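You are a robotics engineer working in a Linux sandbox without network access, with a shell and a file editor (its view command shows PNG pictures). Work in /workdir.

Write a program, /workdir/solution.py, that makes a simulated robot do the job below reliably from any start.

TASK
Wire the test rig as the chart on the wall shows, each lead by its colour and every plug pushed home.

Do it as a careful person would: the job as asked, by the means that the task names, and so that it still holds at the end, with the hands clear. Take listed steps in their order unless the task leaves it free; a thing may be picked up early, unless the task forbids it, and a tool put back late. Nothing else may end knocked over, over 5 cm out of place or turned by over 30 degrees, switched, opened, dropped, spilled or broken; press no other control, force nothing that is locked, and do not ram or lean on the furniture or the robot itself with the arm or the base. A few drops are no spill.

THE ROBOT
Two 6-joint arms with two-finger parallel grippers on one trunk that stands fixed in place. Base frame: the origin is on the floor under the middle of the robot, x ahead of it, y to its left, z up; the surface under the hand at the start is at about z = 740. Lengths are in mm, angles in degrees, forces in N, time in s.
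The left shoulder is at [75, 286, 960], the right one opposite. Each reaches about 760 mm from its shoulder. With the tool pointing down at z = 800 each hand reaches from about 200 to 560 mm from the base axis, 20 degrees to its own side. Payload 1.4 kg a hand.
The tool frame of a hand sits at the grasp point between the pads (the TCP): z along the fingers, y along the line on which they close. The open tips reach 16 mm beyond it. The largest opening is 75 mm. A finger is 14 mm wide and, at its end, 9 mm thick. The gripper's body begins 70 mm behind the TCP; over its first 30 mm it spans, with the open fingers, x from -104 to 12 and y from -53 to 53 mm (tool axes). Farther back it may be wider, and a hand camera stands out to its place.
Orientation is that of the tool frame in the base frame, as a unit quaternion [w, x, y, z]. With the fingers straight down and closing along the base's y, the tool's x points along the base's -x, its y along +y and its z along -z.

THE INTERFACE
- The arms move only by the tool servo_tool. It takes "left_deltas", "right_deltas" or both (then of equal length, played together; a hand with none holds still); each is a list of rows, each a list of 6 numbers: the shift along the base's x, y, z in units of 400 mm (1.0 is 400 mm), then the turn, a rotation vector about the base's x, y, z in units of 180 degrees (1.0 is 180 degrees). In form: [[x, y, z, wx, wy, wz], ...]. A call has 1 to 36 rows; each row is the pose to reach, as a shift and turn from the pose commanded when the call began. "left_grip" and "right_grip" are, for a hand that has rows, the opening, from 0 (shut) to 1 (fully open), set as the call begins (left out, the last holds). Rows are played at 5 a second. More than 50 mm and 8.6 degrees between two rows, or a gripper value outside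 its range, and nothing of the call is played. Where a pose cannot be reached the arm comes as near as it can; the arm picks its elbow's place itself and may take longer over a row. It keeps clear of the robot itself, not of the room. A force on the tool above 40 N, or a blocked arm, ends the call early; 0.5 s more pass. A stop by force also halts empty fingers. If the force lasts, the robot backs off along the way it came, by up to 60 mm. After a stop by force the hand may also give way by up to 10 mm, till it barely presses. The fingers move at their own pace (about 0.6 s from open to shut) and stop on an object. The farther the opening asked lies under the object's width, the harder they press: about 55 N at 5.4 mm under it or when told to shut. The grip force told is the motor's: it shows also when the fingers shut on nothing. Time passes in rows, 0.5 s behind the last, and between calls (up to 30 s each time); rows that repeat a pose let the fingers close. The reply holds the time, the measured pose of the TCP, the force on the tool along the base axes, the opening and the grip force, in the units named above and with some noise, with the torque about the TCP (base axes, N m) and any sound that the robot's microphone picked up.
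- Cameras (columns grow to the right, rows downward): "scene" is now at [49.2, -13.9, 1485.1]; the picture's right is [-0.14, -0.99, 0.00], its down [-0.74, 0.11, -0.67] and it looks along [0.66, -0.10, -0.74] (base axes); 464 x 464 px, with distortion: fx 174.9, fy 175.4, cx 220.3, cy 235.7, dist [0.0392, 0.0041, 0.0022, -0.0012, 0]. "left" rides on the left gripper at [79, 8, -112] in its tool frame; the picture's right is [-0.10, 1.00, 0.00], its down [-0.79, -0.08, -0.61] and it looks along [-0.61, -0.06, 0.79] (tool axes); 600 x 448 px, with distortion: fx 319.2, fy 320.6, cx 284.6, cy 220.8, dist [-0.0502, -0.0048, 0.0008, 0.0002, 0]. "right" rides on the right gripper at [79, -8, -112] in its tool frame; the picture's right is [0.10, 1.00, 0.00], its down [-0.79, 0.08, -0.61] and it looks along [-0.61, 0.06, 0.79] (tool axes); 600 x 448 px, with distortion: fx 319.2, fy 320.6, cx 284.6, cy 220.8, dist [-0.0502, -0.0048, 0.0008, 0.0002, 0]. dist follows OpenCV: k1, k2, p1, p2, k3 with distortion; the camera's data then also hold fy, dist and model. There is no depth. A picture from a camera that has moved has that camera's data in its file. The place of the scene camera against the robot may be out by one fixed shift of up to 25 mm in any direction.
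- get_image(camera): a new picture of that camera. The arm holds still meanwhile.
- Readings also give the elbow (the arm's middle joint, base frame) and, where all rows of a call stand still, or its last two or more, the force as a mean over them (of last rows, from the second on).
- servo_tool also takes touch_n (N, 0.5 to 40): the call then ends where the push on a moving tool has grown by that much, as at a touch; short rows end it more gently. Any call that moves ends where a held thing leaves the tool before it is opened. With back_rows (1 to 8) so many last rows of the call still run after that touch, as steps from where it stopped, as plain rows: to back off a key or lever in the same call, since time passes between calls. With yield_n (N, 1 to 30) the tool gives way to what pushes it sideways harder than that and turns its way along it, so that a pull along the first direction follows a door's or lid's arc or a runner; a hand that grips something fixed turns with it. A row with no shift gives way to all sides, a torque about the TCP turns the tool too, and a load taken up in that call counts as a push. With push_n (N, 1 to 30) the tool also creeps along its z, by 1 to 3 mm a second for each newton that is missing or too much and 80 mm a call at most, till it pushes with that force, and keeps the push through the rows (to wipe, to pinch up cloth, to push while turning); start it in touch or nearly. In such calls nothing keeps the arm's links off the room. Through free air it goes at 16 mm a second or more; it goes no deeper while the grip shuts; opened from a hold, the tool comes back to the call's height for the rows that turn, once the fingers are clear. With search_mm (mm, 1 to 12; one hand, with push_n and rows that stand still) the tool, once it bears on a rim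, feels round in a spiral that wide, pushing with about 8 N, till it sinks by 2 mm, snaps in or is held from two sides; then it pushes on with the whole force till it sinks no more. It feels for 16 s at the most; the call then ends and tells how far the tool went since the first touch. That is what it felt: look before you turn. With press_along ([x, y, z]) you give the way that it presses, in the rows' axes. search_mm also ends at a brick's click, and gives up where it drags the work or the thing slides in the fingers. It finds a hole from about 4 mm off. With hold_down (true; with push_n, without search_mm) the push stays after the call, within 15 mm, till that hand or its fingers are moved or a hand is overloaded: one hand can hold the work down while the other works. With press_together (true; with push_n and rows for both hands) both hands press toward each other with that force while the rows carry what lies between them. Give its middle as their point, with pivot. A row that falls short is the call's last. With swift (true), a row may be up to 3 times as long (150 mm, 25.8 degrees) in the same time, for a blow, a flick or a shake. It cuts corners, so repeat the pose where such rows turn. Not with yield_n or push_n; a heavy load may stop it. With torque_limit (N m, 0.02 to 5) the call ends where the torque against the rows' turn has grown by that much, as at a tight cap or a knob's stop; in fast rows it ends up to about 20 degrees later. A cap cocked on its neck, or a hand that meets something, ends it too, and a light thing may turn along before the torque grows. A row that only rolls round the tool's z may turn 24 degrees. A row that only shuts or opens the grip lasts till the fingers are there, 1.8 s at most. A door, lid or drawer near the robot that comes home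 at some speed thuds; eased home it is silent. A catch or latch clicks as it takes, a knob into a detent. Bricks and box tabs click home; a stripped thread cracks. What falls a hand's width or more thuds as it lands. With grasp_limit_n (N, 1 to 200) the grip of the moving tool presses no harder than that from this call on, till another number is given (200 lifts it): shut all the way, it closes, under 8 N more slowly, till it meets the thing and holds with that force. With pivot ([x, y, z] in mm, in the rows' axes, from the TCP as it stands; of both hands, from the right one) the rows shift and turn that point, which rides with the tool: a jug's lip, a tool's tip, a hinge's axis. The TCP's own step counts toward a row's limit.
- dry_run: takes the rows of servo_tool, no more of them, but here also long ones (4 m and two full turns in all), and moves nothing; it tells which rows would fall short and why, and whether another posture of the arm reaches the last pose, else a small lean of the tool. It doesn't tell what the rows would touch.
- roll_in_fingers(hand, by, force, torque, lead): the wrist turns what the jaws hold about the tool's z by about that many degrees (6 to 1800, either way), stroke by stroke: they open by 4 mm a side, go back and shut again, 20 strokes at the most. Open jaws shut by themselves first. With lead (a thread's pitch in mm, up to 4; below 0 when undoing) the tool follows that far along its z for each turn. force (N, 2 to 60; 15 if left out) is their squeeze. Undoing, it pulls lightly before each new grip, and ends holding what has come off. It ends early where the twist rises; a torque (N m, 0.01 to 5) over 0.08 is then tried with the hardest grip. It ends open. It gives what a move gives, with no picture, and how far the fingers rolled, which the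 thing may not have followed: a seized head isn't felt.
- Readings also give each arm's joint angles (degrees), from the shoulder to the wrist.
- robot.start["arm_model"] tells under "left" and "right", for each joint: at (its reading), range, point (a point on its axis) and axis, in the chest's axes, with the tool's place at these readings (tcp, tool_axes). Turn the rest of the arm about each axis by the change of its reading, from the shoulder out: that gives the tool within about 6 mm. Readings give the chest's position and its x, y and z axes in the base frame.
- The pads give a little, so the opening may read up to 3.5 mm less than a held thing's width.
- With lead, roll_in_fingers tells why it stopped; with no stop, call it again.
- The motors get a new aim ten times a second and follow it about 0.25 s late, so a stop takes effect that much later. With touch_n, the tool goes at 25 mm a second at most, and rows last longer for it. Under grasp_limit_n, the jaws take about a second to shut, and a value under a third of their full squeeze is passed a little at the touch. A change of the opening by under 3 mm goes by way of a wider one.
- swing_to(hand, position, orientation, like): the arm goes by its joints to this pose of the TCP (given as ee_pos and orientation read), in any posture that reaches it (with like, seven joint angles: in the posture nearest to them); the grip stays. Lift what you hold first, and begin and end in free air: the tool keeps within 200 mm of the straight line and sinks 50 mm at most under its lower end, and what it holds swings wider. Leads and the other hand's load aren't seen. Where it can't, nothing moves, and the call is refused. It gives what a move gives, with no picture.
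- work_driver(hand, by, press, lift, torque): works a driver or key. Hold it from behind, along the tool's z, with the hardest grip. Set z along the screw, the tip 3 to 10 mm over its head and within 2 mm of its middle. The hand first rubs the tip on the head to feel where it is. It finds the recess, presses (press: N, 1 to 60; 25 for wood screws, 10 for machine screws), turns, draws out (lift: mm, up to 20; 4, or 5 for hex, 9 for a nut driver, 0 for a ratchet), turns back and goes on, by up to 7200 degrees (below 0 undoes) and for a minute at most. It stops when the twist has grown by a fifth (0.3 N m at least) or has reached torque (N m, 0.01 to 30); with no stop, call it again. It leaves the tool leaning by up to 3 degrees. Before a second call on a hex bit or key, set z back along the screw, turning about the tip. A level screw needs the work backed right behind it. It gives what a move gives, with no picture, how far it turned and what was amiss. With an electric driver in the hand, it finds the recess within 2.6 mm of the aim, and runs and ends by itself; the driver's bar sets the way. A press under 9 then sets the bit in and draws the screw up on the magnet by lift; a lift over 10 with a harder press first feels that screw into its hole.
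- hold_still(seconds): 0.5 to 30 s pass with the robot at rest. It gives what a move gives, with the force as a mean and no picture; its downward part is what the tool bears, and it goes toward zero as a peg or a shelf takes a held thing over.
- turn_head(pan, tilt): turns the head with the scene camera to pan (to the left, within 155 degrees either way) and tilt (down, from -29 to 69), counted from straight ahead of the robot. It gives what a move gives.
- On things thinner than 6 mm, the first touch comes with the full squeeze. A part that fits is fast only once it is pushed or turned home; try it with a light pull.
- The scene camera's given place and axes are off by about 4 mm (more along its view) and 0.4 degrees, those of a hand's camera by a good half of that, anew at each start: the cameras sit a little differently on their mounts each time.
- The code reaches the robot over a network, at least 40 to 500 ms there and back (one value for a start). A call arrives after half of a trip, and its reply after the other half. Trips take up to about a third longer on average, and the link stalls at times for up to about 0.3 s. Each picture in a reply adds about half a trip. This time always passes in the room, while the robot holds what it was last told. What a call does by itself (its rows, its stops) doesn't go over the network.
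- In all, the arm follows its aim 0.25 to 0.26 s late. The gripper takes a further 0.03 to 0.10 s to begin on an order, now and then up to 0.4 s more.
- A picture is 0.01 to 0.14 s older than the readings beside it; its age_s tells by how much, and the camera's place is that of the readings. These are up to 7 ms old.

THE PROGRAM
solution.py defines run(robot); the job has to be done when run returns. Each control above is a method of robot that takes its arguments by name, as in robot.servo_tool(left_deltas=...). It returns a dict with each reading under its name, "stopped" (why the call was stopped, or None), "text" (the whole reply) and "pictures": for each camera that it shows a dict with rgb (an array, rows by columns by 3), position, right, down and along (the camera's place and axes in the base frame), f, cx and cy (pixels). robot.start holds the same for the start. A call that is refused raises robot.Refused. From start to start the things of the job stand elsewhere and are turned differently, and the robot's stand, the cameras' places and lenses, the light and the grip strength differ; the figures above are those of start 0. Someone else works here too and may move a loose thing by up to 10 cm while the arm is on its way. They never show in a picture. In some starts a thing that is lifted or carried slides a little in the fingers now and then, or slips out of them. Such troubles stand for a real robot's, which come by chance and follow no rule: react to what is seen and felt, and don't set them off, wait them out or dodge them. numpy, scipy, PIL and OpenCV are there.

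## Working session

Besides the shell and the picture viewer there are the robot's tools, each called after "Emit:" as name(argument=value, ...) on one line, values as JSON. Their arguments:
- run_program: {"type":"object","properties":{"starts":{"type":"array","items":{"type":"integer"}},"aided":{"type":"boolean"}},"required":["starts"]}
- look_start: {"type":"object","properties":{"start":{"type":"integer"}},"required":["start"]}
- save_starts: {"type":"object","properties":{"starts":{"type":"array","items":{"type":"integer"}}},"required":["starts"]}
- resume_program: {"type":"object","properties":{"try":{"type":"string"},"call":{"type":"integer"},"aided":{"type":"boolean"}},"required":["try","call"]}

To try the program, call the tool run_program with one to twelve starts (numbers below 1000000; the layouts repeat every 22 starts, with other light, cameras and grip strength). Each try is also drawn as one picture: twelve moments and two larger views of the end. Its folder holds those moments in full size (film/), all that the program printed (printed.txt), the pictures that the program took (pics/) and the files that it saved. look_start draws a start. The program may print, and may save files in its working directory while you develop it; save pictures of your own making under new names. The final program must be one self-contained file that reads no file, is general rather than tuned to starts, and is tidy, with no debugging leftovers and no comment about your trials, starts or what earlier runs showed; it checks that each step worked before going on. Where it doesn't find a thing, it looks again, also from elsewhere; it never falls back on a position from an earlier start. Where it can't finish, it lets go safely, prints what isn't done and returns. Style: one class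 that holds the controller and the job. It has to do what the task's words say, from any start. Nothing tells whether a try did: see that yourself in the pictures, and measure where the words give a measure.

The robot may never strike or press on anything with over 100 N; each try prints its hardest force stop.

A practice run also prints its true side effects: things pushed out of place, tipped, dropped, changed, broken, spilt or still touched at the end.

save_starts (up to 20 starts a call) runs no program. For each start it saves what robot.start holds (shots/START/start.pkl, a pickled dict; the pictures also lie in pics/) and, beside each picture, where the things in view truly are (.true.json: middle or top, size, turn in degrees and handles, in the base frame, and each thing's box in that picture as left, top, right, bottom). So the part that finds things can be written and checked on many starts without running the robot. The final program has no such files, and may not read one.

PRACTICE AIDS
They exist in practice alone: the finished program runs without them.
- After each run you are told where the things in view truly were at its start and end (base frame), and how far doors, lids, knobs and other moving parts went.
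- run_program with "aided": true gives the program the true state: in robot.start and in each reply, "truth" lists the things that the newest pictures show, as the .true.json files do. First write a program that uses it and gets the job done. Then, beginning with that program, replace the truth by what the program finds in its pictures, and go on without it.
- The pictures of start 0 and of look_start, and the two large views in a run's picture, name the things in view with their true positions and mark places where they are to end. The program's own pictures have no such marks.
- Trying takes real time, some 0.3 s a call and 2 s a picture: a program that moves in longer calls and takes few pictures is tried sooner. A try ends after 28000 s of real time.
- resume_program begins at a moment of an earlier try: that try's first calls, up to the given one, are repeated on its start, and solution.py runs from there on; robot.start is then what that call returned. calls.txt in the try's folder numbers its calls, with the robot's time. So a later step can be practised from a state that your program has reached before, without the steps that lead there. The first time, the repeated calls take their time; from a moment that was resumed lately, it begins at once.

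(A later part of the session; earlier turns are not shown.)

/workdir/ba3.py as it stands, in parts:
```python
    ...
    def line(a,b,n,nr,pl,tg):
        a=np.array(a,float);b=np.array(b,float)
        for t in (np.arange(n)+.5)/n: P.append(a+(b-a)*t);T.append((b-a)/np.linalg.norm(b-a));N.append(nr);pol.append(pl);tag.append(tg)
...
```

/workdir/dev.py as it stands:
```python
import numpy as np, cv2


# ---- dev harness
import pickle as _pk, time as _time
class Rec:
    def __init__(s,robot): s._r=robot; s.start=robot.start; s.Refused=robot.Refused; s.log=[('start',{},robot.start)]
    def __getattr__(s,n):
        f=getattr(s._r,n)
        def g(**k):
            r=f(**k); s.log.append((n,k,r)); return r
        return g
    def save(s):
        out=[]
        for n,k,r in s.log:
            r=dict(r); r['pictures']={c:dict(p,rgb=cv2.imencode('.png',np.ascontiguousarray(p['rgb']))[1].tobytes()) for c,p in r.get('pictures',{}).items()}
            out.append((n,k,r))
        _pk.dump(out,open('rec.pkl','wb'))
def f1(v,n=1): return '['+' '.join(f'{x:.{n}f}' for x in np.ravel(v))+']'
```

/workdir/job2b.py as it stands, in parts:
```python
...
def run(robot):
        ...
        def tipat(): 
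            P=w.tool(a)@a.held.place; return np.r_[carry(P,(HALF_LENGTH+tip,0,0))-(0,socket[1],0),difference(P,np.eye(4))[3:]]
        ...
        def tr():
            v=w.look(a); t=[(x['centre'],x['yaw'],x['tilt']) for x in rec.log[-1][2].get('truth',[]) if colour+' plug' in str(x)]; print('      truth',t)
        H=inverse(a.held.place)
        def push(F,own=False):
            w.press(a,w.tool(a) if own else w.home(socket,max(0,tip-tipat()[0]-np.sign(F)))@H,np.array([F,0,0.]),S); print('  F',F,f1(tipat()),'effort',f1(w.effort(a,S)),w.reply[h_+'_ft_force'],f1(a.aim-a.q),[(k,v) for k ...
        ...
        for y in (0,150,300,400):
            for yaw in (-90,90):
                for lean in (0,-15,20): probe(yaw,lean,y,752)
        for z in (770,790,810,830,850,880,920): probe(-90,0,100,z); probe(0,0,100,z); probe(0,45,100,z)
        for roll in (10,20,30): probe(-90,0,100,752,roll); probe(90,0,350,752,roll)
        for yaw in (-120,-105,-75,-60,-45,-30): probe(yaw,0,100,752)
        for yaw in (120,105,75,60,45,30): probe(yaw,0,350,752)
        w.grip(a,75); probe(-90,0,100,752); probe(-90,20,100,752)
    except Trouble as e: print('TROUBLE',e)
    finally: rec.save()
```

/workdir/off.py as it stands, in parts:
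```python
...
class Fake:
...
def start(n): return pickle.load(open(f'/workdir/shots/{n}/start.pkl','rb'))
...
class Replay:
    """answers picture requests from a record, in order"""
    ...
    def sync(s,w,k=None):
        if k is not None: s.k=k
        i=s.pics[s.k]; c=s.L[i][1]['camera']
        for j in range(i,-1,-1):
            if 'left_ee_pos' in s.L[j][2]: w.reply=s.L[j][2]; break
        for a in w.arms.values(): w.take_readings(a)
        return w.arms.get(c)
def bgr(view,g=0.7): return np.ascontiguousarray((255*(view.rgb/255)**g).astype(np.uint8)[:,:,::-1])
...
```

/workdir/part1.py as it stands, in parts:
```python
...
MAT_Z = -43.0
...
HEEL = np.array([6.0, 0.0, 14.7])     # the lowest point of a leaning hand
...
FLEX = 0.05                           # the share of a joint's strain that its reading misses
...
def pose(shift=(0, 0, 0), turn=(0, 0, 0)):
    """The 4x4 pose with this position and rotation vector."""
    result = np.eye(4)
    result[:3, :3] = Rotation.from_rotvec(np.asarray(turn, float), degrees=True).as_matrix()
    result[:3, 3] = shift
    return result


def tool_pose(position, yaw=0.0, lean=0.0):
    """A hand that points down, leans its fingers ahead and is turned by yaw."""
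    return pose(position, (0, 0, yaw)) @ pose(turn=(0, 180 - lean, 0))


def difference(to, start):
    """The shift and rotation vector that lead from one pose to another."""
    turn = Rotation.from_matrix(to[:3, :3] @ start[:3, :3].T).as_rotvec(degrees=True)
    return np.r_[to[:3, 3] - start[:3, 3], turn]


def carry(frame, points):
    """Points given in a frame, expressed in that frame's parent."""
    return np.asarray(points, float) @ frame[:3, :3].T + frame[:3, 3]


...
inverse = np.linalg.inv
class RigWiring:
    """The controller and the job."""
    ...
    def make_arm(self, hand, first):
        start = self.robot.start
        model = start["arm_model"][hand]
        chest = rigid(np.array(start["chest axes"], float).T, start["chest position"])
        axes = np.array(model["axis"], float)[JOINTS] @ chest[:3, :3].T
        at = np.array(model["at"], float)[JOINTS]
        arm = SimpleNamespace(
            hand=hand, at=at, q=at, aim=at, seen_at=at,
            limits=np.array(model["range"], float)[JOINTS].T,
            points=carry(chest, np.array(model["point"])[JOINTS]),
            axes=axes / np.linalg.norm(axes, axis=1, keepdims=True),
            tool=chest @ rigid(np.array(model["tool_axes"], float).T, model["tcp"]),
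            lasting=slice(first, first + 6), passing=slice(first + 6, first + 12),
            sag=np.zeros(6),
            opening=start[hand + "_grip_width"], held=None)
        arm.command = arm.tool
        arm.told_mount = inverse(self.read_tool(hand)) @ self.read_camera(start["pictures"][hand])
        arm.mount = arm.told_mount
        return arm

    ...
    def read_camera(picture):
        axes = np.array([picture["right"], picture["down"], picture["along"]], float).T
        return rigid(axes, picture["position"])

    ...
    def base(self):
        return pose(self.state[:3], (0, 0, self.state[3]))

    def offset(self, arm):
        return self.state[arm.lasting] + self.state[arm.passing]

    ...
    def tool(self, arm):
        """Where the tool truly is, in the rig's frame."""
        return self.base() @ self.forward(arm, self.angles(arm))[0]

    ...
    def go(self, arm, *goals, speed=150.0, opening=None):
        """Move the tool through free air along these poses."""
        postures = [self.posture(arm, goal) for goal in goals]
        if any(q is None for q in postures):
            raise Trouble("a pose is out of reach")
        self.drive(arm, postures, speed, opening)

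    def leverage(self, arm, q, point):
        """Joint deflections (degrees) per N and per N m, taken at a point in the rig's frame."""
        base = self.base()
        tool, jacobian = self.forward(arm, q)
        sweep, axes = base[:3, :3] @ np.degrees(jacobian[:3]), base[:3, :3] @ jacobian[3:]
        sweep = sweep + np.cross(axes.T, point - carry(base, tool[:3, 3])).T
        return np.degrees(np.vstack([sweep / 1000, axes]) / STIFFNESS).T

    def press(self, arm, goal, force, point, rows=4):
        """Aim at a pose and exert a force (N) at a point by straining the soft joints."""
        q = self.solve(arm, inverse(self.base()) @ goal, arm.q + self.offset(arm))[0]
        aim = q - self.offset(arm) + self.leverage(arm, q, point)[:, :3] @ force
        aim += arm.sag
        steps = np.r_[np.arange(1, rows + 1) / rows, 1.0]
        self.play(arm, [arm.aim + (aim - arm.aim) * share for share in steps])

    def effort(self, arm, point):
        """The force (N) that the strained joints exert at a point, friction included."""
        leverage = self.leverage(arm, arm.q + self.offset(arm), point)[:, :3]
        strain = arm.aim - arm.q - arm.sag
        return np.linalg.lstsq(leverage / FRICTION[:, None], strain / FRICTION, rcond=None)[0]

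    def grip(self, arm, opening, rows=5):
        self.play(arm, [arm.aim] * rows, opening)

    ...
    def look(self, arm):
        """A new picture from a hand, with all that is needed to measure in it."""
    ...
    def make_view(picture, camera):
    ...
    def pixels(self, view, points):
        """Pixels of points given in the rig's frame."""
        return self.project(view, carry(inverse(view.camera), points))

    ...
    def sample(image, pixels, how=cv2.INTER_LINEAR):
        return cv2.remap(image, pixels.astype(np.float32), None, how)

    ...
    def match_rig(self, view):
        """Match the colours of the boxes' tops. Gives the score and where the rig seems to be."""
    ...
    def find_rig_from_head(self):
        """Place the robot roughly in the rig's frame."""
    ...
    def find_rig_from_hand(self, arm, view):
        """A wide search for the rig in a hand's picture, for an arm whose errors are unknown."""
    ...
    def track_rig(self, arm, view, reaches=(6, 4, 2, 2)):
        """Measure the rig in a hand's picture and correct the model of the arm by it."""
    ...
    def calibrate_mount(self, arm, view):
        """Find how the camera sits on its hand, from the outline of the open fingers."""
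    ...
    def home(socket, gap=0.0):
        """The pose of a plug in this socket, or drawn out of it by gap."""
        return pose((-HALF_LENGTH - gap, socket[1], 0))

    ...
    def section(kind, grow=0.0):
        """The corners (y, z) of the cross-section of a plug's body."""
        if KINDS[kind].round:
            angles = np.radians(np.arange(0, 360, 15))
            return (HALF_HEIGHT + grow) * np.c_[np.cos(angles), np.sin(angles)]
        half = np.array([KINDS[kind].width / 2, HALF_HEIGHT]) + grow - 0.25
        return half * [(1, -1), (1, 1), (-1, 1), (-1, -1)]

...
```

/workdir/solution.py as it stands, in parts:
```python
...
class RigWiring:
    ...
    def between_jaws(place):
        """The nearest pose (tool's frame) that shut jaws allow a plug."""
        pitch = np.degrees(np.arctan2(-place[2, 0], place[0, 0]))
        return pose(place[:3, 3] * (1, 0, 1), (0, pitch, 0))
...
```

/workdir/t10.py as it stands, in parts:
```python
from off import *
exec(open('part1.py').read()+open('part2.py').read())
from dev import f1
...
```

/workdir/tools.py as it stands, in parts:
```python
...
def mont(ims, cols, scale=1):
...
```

View /workdir/tmp/a.png

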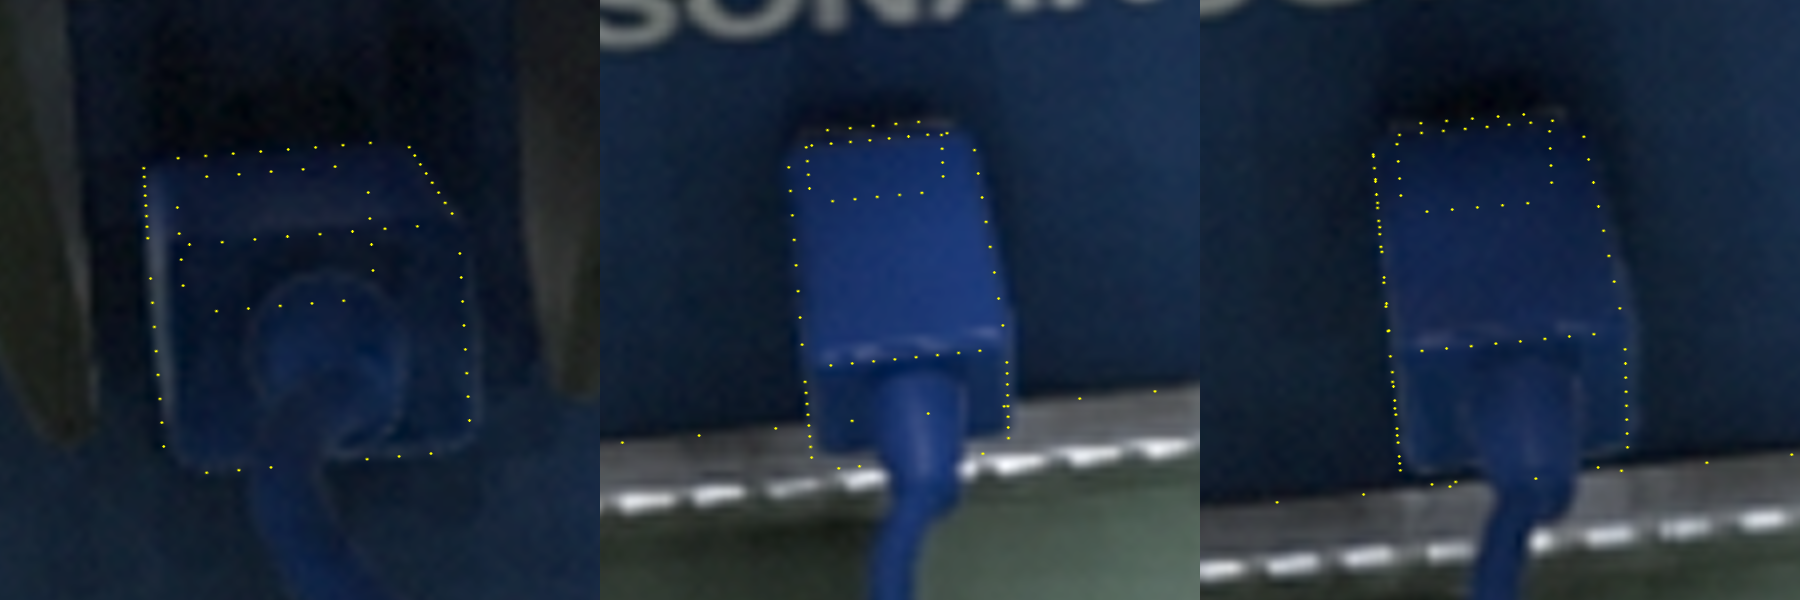

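```bash
cd /workdir && python - <<'EOF'
s=open('part1.py').read()
s=s.replace("""        aim = q - self.offset(arm) + self.leverage(arm, q, point)[:, :3] @ force
        aim += arm.sag
""","""        aim = q - self.offset(arm) + arm.sag + (1 + FLEX) * self.leverage(arm, q, point)[:, :3] @ force
""")
s=s.replace("HALF_HEIGHT]) + grow - 0.25","HALF_HEIGHT]) + grow - 0.4")
open('part1.py','w').write(s)
j=open('job2b.py').read()
a=j.index("        def push(F"); b=j.index("    except Trouble as e: print('TROUBLE'")
j=j[:a]+'''        def push(F,rows=4):
            w.press(a,w.home(socket,max(-2,tip-tipat()[0]-np.sign(F)))@H,np.array([F,0,0.]),S,rows); print('  F',F,f1(tipat()),'effort',f1(w.effort(a,S)),w.reply[h_+'_ft_force'],f1(a.aim-a.q),'click' in w.reply['text']); tr()
        w.go(a,w.home(socket,1+tip)@H,speed=30.); v=w.look(a); w.track_rig(a,v)
        w.go(a,w.home(socket,tip-4)@H,speed=20.); print(f1(tipat())); tr()
        try:
            push(4); push(7); push(10); push(10,15); push(14,16); push(16,10); push(18,10); push(19,5); push(20,5)
        except Trouble as e: print(e)
        push(0,6)
        w.grip(a,26,5); a.held=None; w.plugged[socket]=colour; tr()
        w.go(a,pose((-10,0,30))@w.tool(a),speed=60.)
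        w.go(a,tool_pose((-50,socket[1],60),0,25),opening=60); tr()
        T=tool_pose((0,0,0),0,58); T[:3,3]=carry(w.home(socket),(-6,0,-5))-T[:3,:3]@HEEL
        w.go(a,pose((0,0,30))@T,opening=28); w.track_rig(a,w.look(a)); w.go(a,T,speed=40.); w.grip(a,0,7)
        a.held=SimpleNamespace(kind=kind,place=w.between_jaws(inverse(w.tool(a))@w.home(socket))); H=inverse(a.held.place); print(a.opening)
        try:
            push(10); push(16,8); push(20,8); push(24,10); push(28,10)
        except Trouble as e: print(e)
        push(0,6)
        for F in (-5,-8,-10,-12): push(F)
        push(0); push(16,8); push(0)
        w.grip(a,26,5); a.held=None
        w.go(a,pose((-10,0,30))@w.tool(a),speed=60.)
        w.go(a,tool_pose((-50,socket[1],60),0,25),opening=60); tr()
'''+j[b:]
open('job2c.py','w').write(j)
EOF
cat part1.py part2.py dev.py job2c.py > solution.py
```

```text
(no output)
```

Emit:
run_program(starts=[0], aided=true)

```text
start 0: the program ran to its end; ended at 115 s after 77 calls; force stops 0; side effects: none; picture: runs/019_start0/film.png
truly, at the start (base frame, mm): red lead middle [342.0, 127.0, 743.0]; red plug middle [334.0, 302.0, 746.0], turned 2.0 degrees; red plug middle [350.0, -47.0, 746.0], turned -178.0 degrees; yellow lead middle [383.0, 130.0, 743.0]; yellow plug middle [369.0, 306.0, 746.0], turned 5.0 degrees; yellow plug middle [397.0, -46.0, 746.0], turned -175.0 degrees; blue lead middle [479.0, 110.0, 743.0]; blue plug middle [479.0, 286.0, 746.0], turned 0.0 degrees; blue plug middle [478.0, -67.0, 746.0], turned 180.0 degrees; green lead middle [313.0, -274.0, 743.0]; green plug middle [295.0, -98.0, 746.0], turned 6.0 degrees; green plug middle [330.0, -450.0, 746.0], turned -174.0 degrees; white lead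 middle [394.0, -335.0, 743.0]; white plug middle [411.0, -161.0, 746.0], turned -6.0 degrees; white plug middle [377.0, -509.0, 746.0], turned 174.0 degrees; purple lead middle [457.0, -314.0, 743.0]
truly, at the end (base frame, mm): red lead middle [342.0, 127.0, 743.0]; red plug middle [334.0, 302.0, 746.0], turned 2.0 degrees; red plug middle [350.0, -47.0, 746.0], turned -178.0 degrees; yellow lead middle [383.0, 130.0, 743.0]; yellow plug middle [369.0, 306.0, 746.0], turned 5.0 degrees; yellow plug middle [397.0, -46.0, 746.0], turned -175.0 degrees; blue lead middle [438.0, 33.0, 752.0]; blue plug middle [545.0, 108.0, 782.0], turned -90.0 degrees; blue plug middle [486.0, -96.0, 746.0], turned -128.0 degrees; green lead middle [313.0, -274.0, 743.0]; green plug middle [295.0, -98.0, 746.0], turned 6.0 degrees; green plug middle [330.0, -450.0, 746.0], turned -174.0 degrees; white lead middle [394.0, -335.0, 743.0]; white plug middle [411.0, -161.0, 746.0], turned -6.0 degrees; white plug middle [377.0, -509.0, 746.0], turned 174.0 degrees; purple lead middle [457.0, -314.0, 743.0]
46.0], -128.0, 90)]
      truth [([545.0, 108.0, 782.0], -89.0, 90), ([486.0, -96.0, 746.0], -128.0, 90)]
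15.4
  F 10 [13.6 4.7 -0.3 -0.1 0.1 0.5] effort [8.2 -0.0 1.4] [-10.1, 1.3, -0.4] [-1.0 -0.8 -2.8 -8.6 1.9 -0.3] False
      truth [([545.0, 109.0, 782.0], -91.0, 90), ([486.0, -96.0, 746.0], -128.0, 90)]
  F 16 [14.1 6.1 -1.0 0.1 0.2 0.7] effort [13.7 -0.1 1.7] [-19.2, 3.1, 0.9] [-1.7 -1.6 -4.2 -13.9 3.0 -0.2] False
      truth [([545.0, 109.0, 782.0], -91.0, 90), ([486.0, -96.0, 746.0], -128.0, 90)]
  F 20 [14.2 6.5 -1.2 0.2 0.2 0.8] effort [18.0 -0.2 1.4] [-23.8, 3.2, 1.2] [-2.3 -2.0 -5.2 -17.4 3.7 -0.2] False
      truth [([545.0, 108.0, 782.0], -90.0, 90), ([486.0, -96.0, 746.0], -128.0, 90)]
the arm was stopped: stopped in row 11 (left hand): the arm was blocked; the commanded pose is now the measured one
  F 0 [14.6 2.5 0.3 -0.0 0.0 0.5] effort [-0.3 -0.1 0.3] [-1.1, -0.5, 1.3] [0.1 0.3 -0.2 0.0 -0.4 -0.3] False
      truth [([545.0, 108.0, 782.0], -90.0, 90), ([486.0, -96.0, 746.0], -128.0, 90)]
  F -5 [13.6 -1.3 0.8 -0.3 -0.1 -0.0] effort [-5.1 0.1 0.0] [7.3, -1.5, 0.1] [0.6 0.7 1.3 4.6 -1.1 -0.2] False
      truth [([545.0, 108.0, 782.0], -90.0, 90), ([486.0, -96.0, 746.0], -128.0, 90)]
  F -8 [13.5 -1.8 1.0 -0.5 -0.3 -0.2] effort [-8.9 0.4 0.4] [7.9, -1.9, -0.4] [1.1 1.0 1.9 7.6 -1.5 -0.2] False
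      truth [([545.0, 108.0, 782.0], -90.0, 90), ([486.0, -96.0, 746.0], -128.0, 90)]
  F -10 [12.9 -2.0 1.0 -0.6 -0.3 -0.3] effort [-11.3 0.6 0.6] [8.3, -0.8, 0.0] [1.4 1.2 2.2 9.6 -1.8 -0.1] False
      truth [([545.0, 108.0, 782.0], -90.0, 90), ([486.0, -96.0, 746.0], -128.0, 90)]
  F -12 [11.7 -2.5 0.1 -0.7 -0.3 -0.5] effort [-13.7 0.7 0.7] [10.4, -1.1, 0.3] [1.6 1.4 2.6 11.5 -2.1 -0.2] False
      truth [([544.0, 108.0, 782.0], -90.0, 91), ([486.0, -96.0, 746.0], -128.0, 90)]
  F 0 [11.9 -0.2 0.6 -0.5 -0.4 0.1] effort [-1.1 0.3 0.3] [-1.1, 2.1, -1.1] [0.1 0.0 -0.3 1.0 -0.1 -0.3] False
      truth [([544.0, 108.0, 782.0], -90.0, 91), ([486.0, -96.0, 746.0], -128.0, 90)]
  F 16 [13.9 5.9 -0.7 -0.3 -0.3 0.8] effort [12.2 0.2 2.4] [-16.1, 0.3, -0.5] [-1.6 -1.8 -4.3 -13.0 3.1 -0.4] False
      truth [([545.0, 108.0, 782.0], -90.0, 91), ([486.0, -96.0, 746.0], -128.0, 90)]
  F 0 [14.2 1.9 0.4 -0.5 -0.5 0.4] effort [-1.6 0.3 0.3] [-1.7, -0.1, -0.2] [0.2 0.1 -0.6 1.3 -0.2 -0.3] False
      truth [([545.0, 108.0, 782.0], -90.0, 91), ([486.0, -96.0, 746.0], -128.0, 90)]
      truth [([545.0, 108.0, 782.0], -90.0, 91), ([486.0, -96.0, 746.0], -128.0, 90)]
```

```bash
cd /workdir; sed 's/, (\[4[0-9][0-9].0, -.*//' runs/019_start0/printed.txt | cut -c1-200 | sed ':a;N;$!ba;s/\n      truth/ T/g'
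```

```text
rig True
   plug [-82.1 386.1 -36.6 0.0 0.0 89.2] 0.96 0.92 [1.3 0.2 0.7 0.8 0.6 0.7] heel [-12.6 -5.0 44.0]
   plug [-82.3 385.9 -36.3 0.0 0.0 89.5] 0.93 0.84 [1.0 0.1 0.3 0.7 0.6 0.5] heel [-9.5 0.5 8.3]
   plug [-82.3 386.0 -36.7 0.0 0.0 89.4] 0.77 0.54 [0.9 0.1 0.2 0.7 0.5 0.5] heel [-8.9 4.3 -5.4]
width 15.5 54.9
   track False 0.3 11 [-0.4 -0.4 -1.7 -0.0 0.2 -0.1] held True 0.91 [-0.3 0.0 -0.6 -0.0 0.2 0.0] w 15.5
   track False 0.28 12 [-0.4 -0.9 -0.4 -0.0 0.1 -0.1] held True 0.86 [0.1 -0.0 -1.0 -0.0 -0.6 0.0] w 15.5
   track True 0.9 217 [-2.1 0.8 -0.1 0.2 -0.3 0.1] held True 0.86 [0.0 0.0 -0.7 -0.0 0.2 0.0] w 15.5
   track True 0.97 218 [0.8 2.3 0.2 0.1 0.2 0.4] held True 0.91 [-0.2 0.0 -0.7 -0.0 0.1 0.0] w 15.5
[3.3 -1.4 -0.4 -0.0 0.3 0.1] T [([535.0, 107.0, 782.0], -88.0, 90)
  F 4 [3.7 -0.1 -0.4 0.1 0.2 0.1] effort [4.7 -0.1 -0.4] [-1.5, -1.2, -0.7] [-0.6 -0.5 -0.7 -4.9 1.1 -0.2] False T [([535.0, 107.0, 782.0], -88.0, 90)
  F 7 [4.9 0.6 -0.9 -0.1 0.1 0.1] effort [6.3 0.1 0.9] [-5.4, 1.1, -1.6] [-0.9 -0.9 -1.6 -7.6 2.2 -0.1] False T [([536.0, 108.0, 782.0], -88.0, 90)
  F 10 [7.4 1.6 -0.6 -0.4 -0.4 0.4] effort [7.8 0.3 1.9] [-6.9, -0.6, -2.9] [-1.1 -1.3 -2.7 -10.0 3.1 -0.2] False T [([539.0, 108.0, 782.0], -88.0, 91)
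  F 10 [8.8 1.7 -0.4 -0.4 -0.5 0.4] effort [8.0 0.3 1.4] [-11.5, 1.5, -2.2] [-1.2 -1.1 -3.0 -9.8 3.0 -0.2] False T [([540.0, 108.0, 782.0], -88.0, 91)
  F 14 [9.7 2.8 -0.9 -0.1 -0.3 0.5] effort [12.4 0.1 1.1] [-14.6, 1.7, -2.3] [-1.7 -1.6 -3.9 -14.5 4.0 -0.2] False T [([541.0, 108.0, 782.0], -88.0, 91)
the arm was stopped: stopped in row 11 (left hand): the arm was blocked; the commanded pose is now the measured one
  F 0 [14.4 0.7 0.4 -0.2 -0.6 0.4] effort [-0.8 0.1 -0.2] [-0.1, -0.6, -1.8] [-0.0 0.2 -0.7 1.0 -0.3 -0.3] False T [([545.0, 108.0, 782.0], -88.0, 90) T [([545.0, 108.0, 782.0], -89.0, 90) T [([545.0, 108.0, 782.0], -89.0, 90)
15.4
  F 10 [13.6 4.7 -0.3 -0.1 0.1 0.5] effort [8.2 -0.0 1.4] [-10.1, 1.3, -0.4] [-1.0 -0.8 -2.8 -8.6 1.9 -0.3] False T [([545.0, 109.0, 782.0], -91.0, 90)
  F 16 [14.1 6.1 -1.0 0.1 0.2 0.7] effort [13.7 -0.1 1.7] [-19.2, 3.1, 0.9] [-1.7 -1.6 -4.2 -13.9 3.0 -0.2] False T [([545.0, 109.0, 782.0], -91.0, 90)
  F 20 [14.2 6.5 -1.2 0.2 0.2 0.8] effort [18.0 -0.2 1.4] [-23.8, 3.2, 1.2] [-2.3 -2.0 -5.2 -17.4 3.7 -0.2] False T [([545.0, 108.0, 782.0], -90.0, 90)
the arm was stopped: stopped in row 11 (left hand): the arm was blocked; the commanded pose is now the measured one
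  F 0 [14.6 2.5 0.3 -0.0 0.0 0.5] effort [-0.3 -0.1 0.3] [-1.1, -0.5, 1.3] [0.1 0.3 -0.2 0.0 -0.4 -0.3] False T [([545.0, 108.0, 782.0], -90.0, 90)
  F -5 [13.6 -1.3 0.8 -0.3 -0.1 -0.0] effort [-5.1 0.1 0.0] [7.3, -1.5, 0.1] [0.6 0.7 1.3 4.6 -1.1 -0.2] False T [([545.0, 108.0, 782.0], -90.0, 90)
  F -8 [13.5 -1.8 1.0 -0.5 -0.3 -0.2] effort [-8.9 0.4 0.4] [7.9, -1.9, -0.4] [1.1 1.0 1.9 7.6 -1.5 -0.2] False T [([545.0, 108.0, 782.0], -90.0, 90)
  F -10 [12.9 -2.0 1.0 -0.6 -0.3 -0.3] effort [-11.3 0.6 0.6] [8.3, -0.8, 0.0] [1.4 1.2 2.2 9.6 -1.8 -0.1] False T [([545.0, 108.0, 782.0], -90.0, 90)
  F -12 [11.7 -2.5 0.1 -0.7 -0.3 -0.5] effort [-13.7 0.7 0.7] [10.4, -1.1, 0.3] [1.6 1.4 2.6 11.5 -2.1 -0.2] False T [([544.0, 108.0, 782.0], -90.0, 91)
  F 0 [11.9 -0.2 0.6 -0.5 -0.4 0.1] effort [-1.1 0.3 0.3] [-1.1, 2.1, -1.1] [0.1 0.0 -0.3 1.0 -0.1 -0.3] False T [([544.0, 108.0, 782.0], -90.0, 91)
  F 16 [13.9 5.9 -0.7 -0.3 -0.3 0.8] effort [12.2 0.2 2.4] [-16.1, 0.3, -0.5] [-1.6 -1.8 -4.3 -13.0 3.1 -0.4] False T [([545.0, 108.0, 782.0], -90.0, 91)
  F 0 [14.2 1.9 0.4 -0.5 -0.5 0.4] effort [-1.6 0.3 0.3] [-1.7, -0.1, -0.2] [0.2 0.1 -0.6 1.3 -0.2 -0.3] False T [([545.0, 108.0, 782.0], -90.0, 91) T [([545.0, 108.0, 782.0], -90.0, 91)
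```

```bash
cd /workdir && cat > t11.py <<'EOF'
from off import *
exec(open('part1.py').read()+open('part2.py').read())
from dev import f1
from tools import mont
ims=[]
for n in range(22):
    s=start(n); w=RigWiring(Fake(s)); w.state[:4]=(-530,80,-778,0)
    p=s['pictures']['scene']; sc,rig=w.match_rig(w.make_view(p,w.base()@w.read_camera(p)))
    w.state[:4]=difference(inverse(rig)@w.base(),np.eye(4))[[0,1,2,5]]
    v=w.make_view(p,w.base()@w.read_camera(p))
    print(n,round(sc,2),f1(difference(inverse(w.base()),np.eye(4))[[0,1,5]],0),end=' | ')
    yy,xx=np.meshgrid(np.arange(750,-750,-2.5),np.arange(150,-450,-2.5))
    im=w.sample(bgr(v),w.pixels(v,np.dstack([xx,yy,np.full_like(yy,MAT_Z)])))
    for y in (500,-500): cv2.line(im,(int((750-y)/2.5),0),(int((750-y)/2.5),240),(0,0,255),1)
    cv2.putText(im,str(n),(5,20),0,.7,(0,255,255),2); ims.append(im)
cv2.imwrite('tmp/a.png',mont(ims[:21],3))
EOF
python t11.py
```

```text
0 0.47 [552 -106 2] | 1 0.32 [632 39 3] | 2 0.36 [519 -122 2] | 3 0.47 [511 -165 2] | 4 0.28 [506 -96 2] | 5 0.27 [498 -168 -3] | 6 0.55 [479 -155 0] | 7 0.29 [616 -48 2] | 8 0.3 [521 -179 0] | 9 0.37 [560 -56 0] | 10 0.32 [457 -30 -6] | 11 0.4 [488 -50 0] | 12 0.4 [553 -31 -6] | 13 0.34 [453 -98 -5] | 14 0.32 [455 -47 0] | 15 0.39 [530 -44 0] | 16 0.36 [466 -87 -8] | 17 0.39 [548 -119 0] | 18 0.28 [504 -129 2] | 19 0.45 [488 -44 0] | 20 0.38 [447 -58 -5] | 21 0.33 [578 -56 0] | 
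```

View /workdir/tmp/a.png

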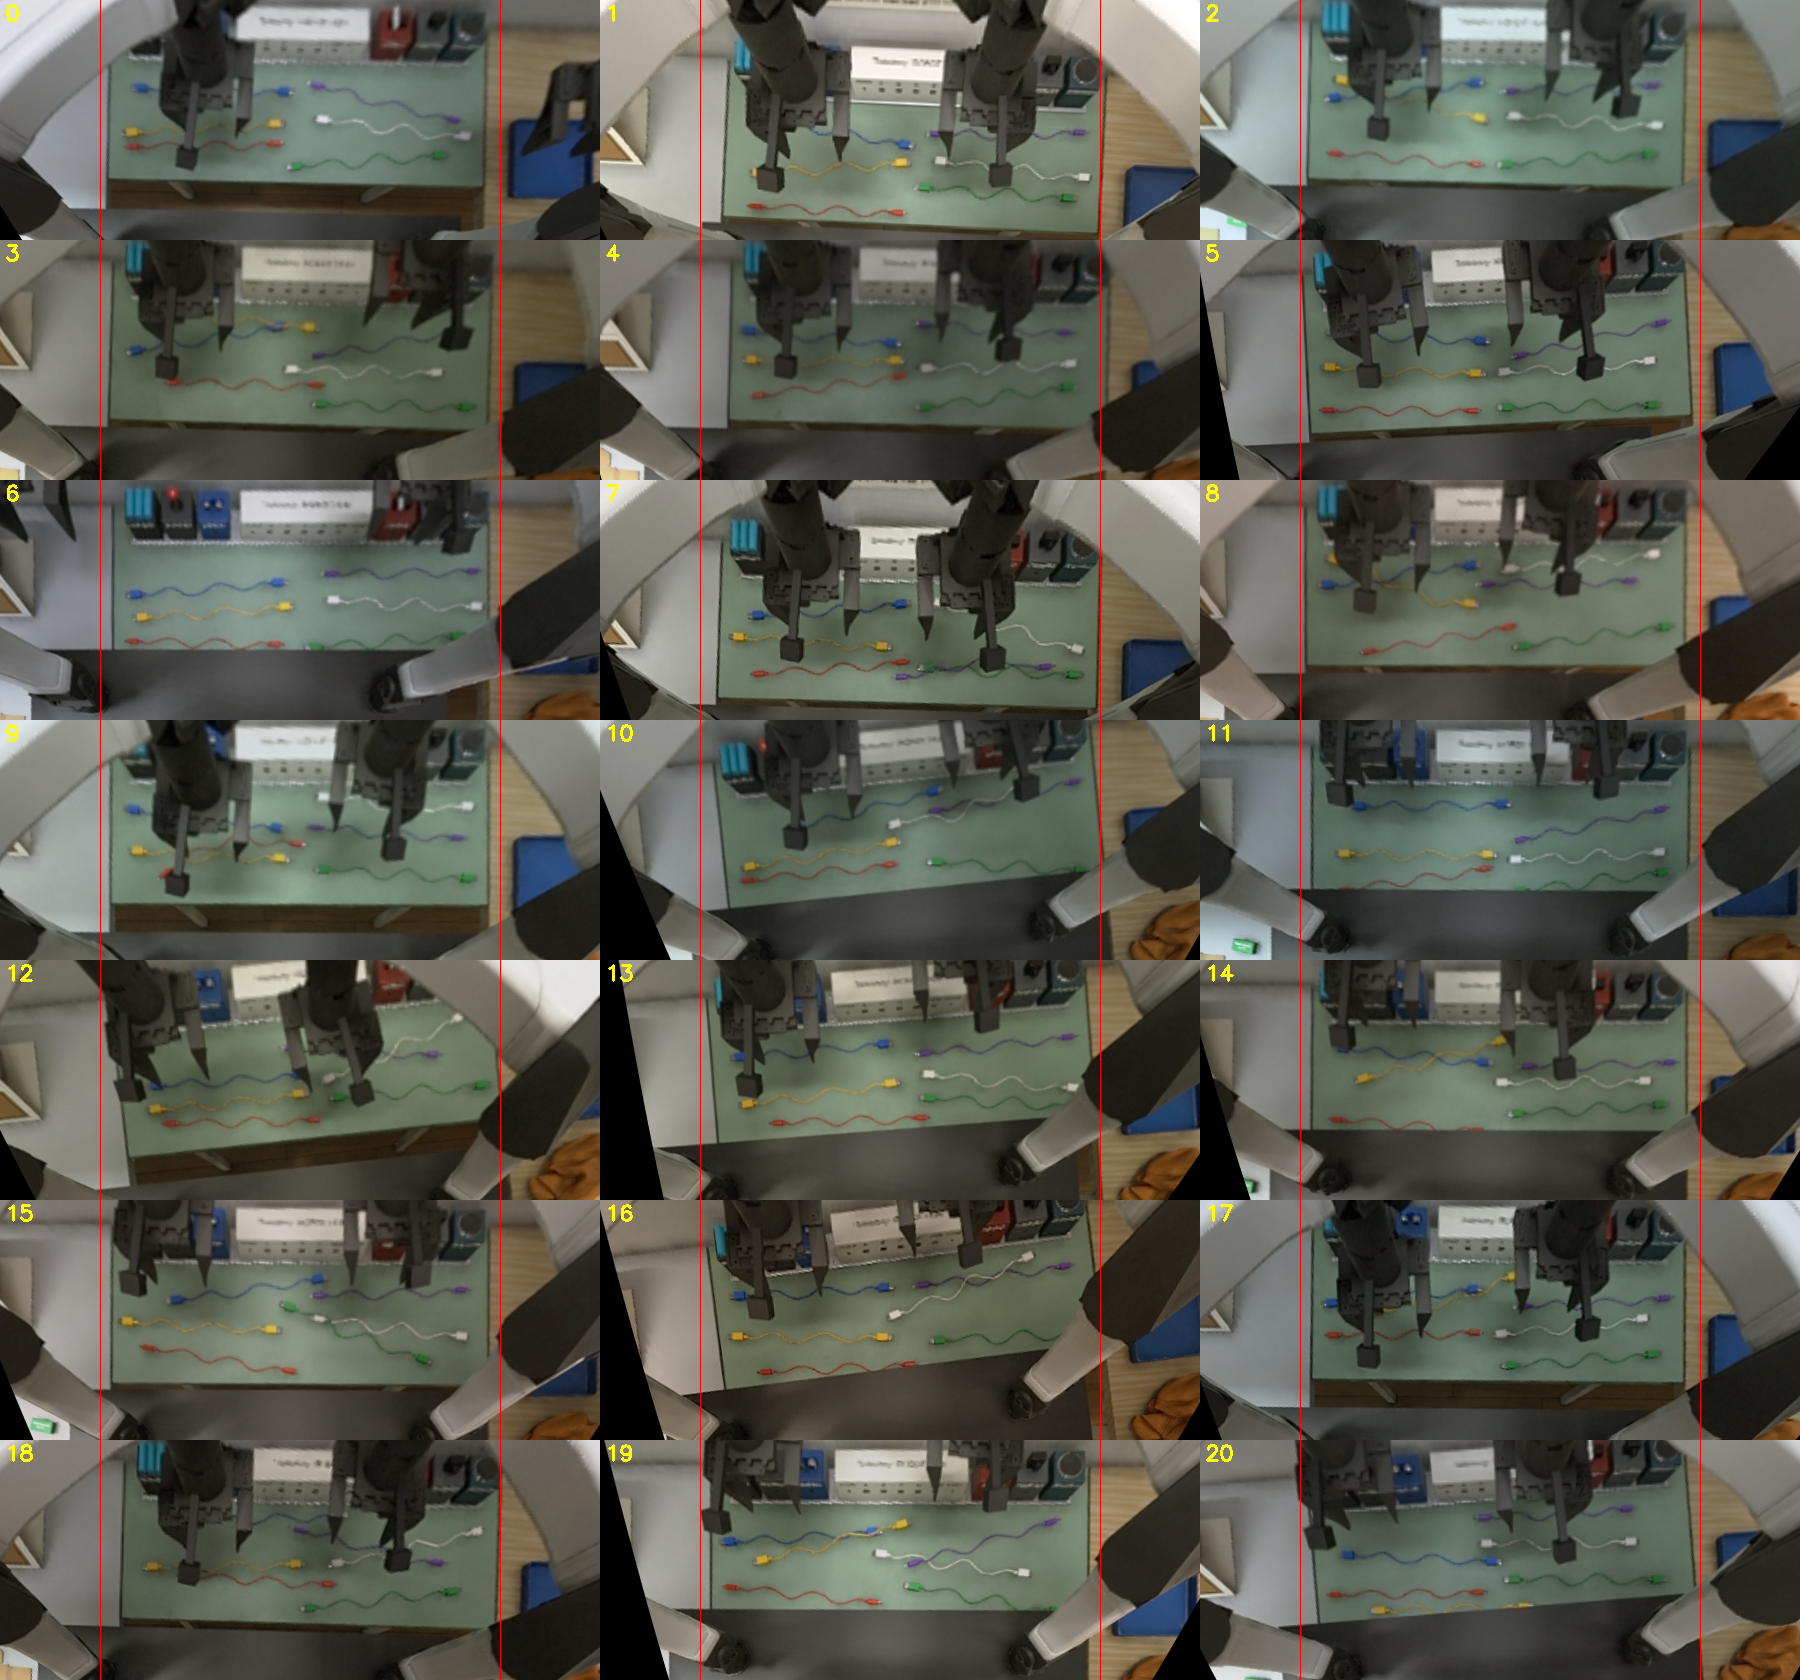

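```bash
cd /workdir && cat > t12.py <<'EOF'
from off import *
exec(open('part1.py').read()+open('part2.py').read())
from dev import f1
from tools import mont
R=Replay('009_start0'); w=RigWiring(R); w.state[:4]=(-530,80,-778,0)
w.find_rig_from_head()
def look(k=None):
    a=R.sync(w,k); a.aim=a.q; return a,w.look(a)
a,v=look(); w.calibrate_mount(a,v)
a,v=look(); print(w.find_rig_from_hand(a,v))
a,v=look()
yy,zz=np.meshgrid(np.arange(270,-270,-1.),np.arange(400,50,-1.))
flat=w.sample(v.rgb,w.pixels(v,np.dstack([np.full_like(yy,85),yy,zz])),cv2.INTER_CUBIC).clip(0)
lg=np.log(flat+6); red=(lg[...,0]-lg[...,1])>0.6
n,lab,st,c=cv2.connectedComponentsWithStats(red.astype(np.uint8)); print([(f1((270-x,400-y)),s[2:]) for (x,y),s in zip(c,st)])
t=np.dstack([lg[...,0]-lg[...,1],lg[...,2]-lg[...,1],lg.mean(2)])
def at(y,z): return t[int(400-z)-3:int(400-z)+4,int(270-y)-1:int(270-y)+2].mean((0,1))
ref=at(120,300); print('box',ref,'paper',at(20,235)-ref)
for i in range(7): print(at(163-53.7*i,243)-ref)
for i in range(6): print(at(188-74.4*i,170)-ref)
im=cv2.resize((255*(flat/flat.max())**.7).astype(np.uint8)[:,:,::-1],None,fx=3,fy=3,interpolation=cv2.INTER_CUBIC)
for i in range(7): cv2.circle(im,(int((270-163+53.7*i)*3+1),(400-243)*3+1),3,(255,255,0),-1)
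for i in range(6): cv2.circle(im,(int((270-188+74.4*i)*3+1),(400-170)*3+1),3,(255,255,0),-1)
cv2.imwrite('tmp/a.png',im)
EOF
python t12.py
```

```text
True
[('[-0.1 225.6]', array([   540,    350, 188017], dtype=int32)), ('[-215.6 355.0]', array([ 6,  7, 34], dtype=int32)), ('[220.5 348.1]', array([ 6,  7, 35], dtype=int32)), ('[178.0 213.3]', array([ 29,  92, 747], dtype=int32)), ('[-163.0 246.5]', array([1, 2, 2], dtype=int32)), ('[-162.0 243.0]', array([1, 1, 1], dtype=int32)), ('[-160.0 238.5]', array([1, 2, 2], dtype=int32)), ('[-163.0 238.5]', array([1, 2, 2], dtype=int32)), ('[-161.7 224.7]', array([2, 2, 3], dtype=int32)), ('[-167.9 219.7]', array([16,  6, 43], dtype=int32)), ('[-181.0 221.0]', array([1, 1, 1], dtype=int32)), ('[-181.5 218.2]', array([ 7,  3, 12], dtype=int32)), ('[-186.0 214.0]', array([1, 1, 1], dtype=int32)), ('[-185.0 194.5]', array([1, 2, 2], dtype=int32)), ('[-185.1 186.2]', array([ 4,  7, 11], dtype=int32)), ('[-183.0 178.5]', array([1, 2, 2], dtype=int32)), ('[-186.0 178.0]', array([1, 1, 1], dtype=int32)), ('[-220.0 114.4]', array([ 7,  8, 41], dtype=int32)), ('[217.2 108.4]', array([ 7,  8, 43], dtype=int32))]
box [-0.02 -0.    5.23] paper [ 0.02 -0.03 -0.15]
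[ 1.51 -0.24 -1.59]
[-0.65  0.87 -1.31]
[ 0.25 -1.36 -0.85]
[ 0.02 -0.03 -0.16]
[-0.89 -0.7  -1.54]
[-0.01  0.03 -0.22]
[ 0.39  0.78 -1.29]
[ 0.71 -0.16 -1.38]
[ 0.17 -0.85 -1.15]
[-0.27  0.46 -1.26]
[-0.71 -0.53 -1.55]
[-0.02  0.03 -0.46]
[ 0.26  0.53 -1.14]
```

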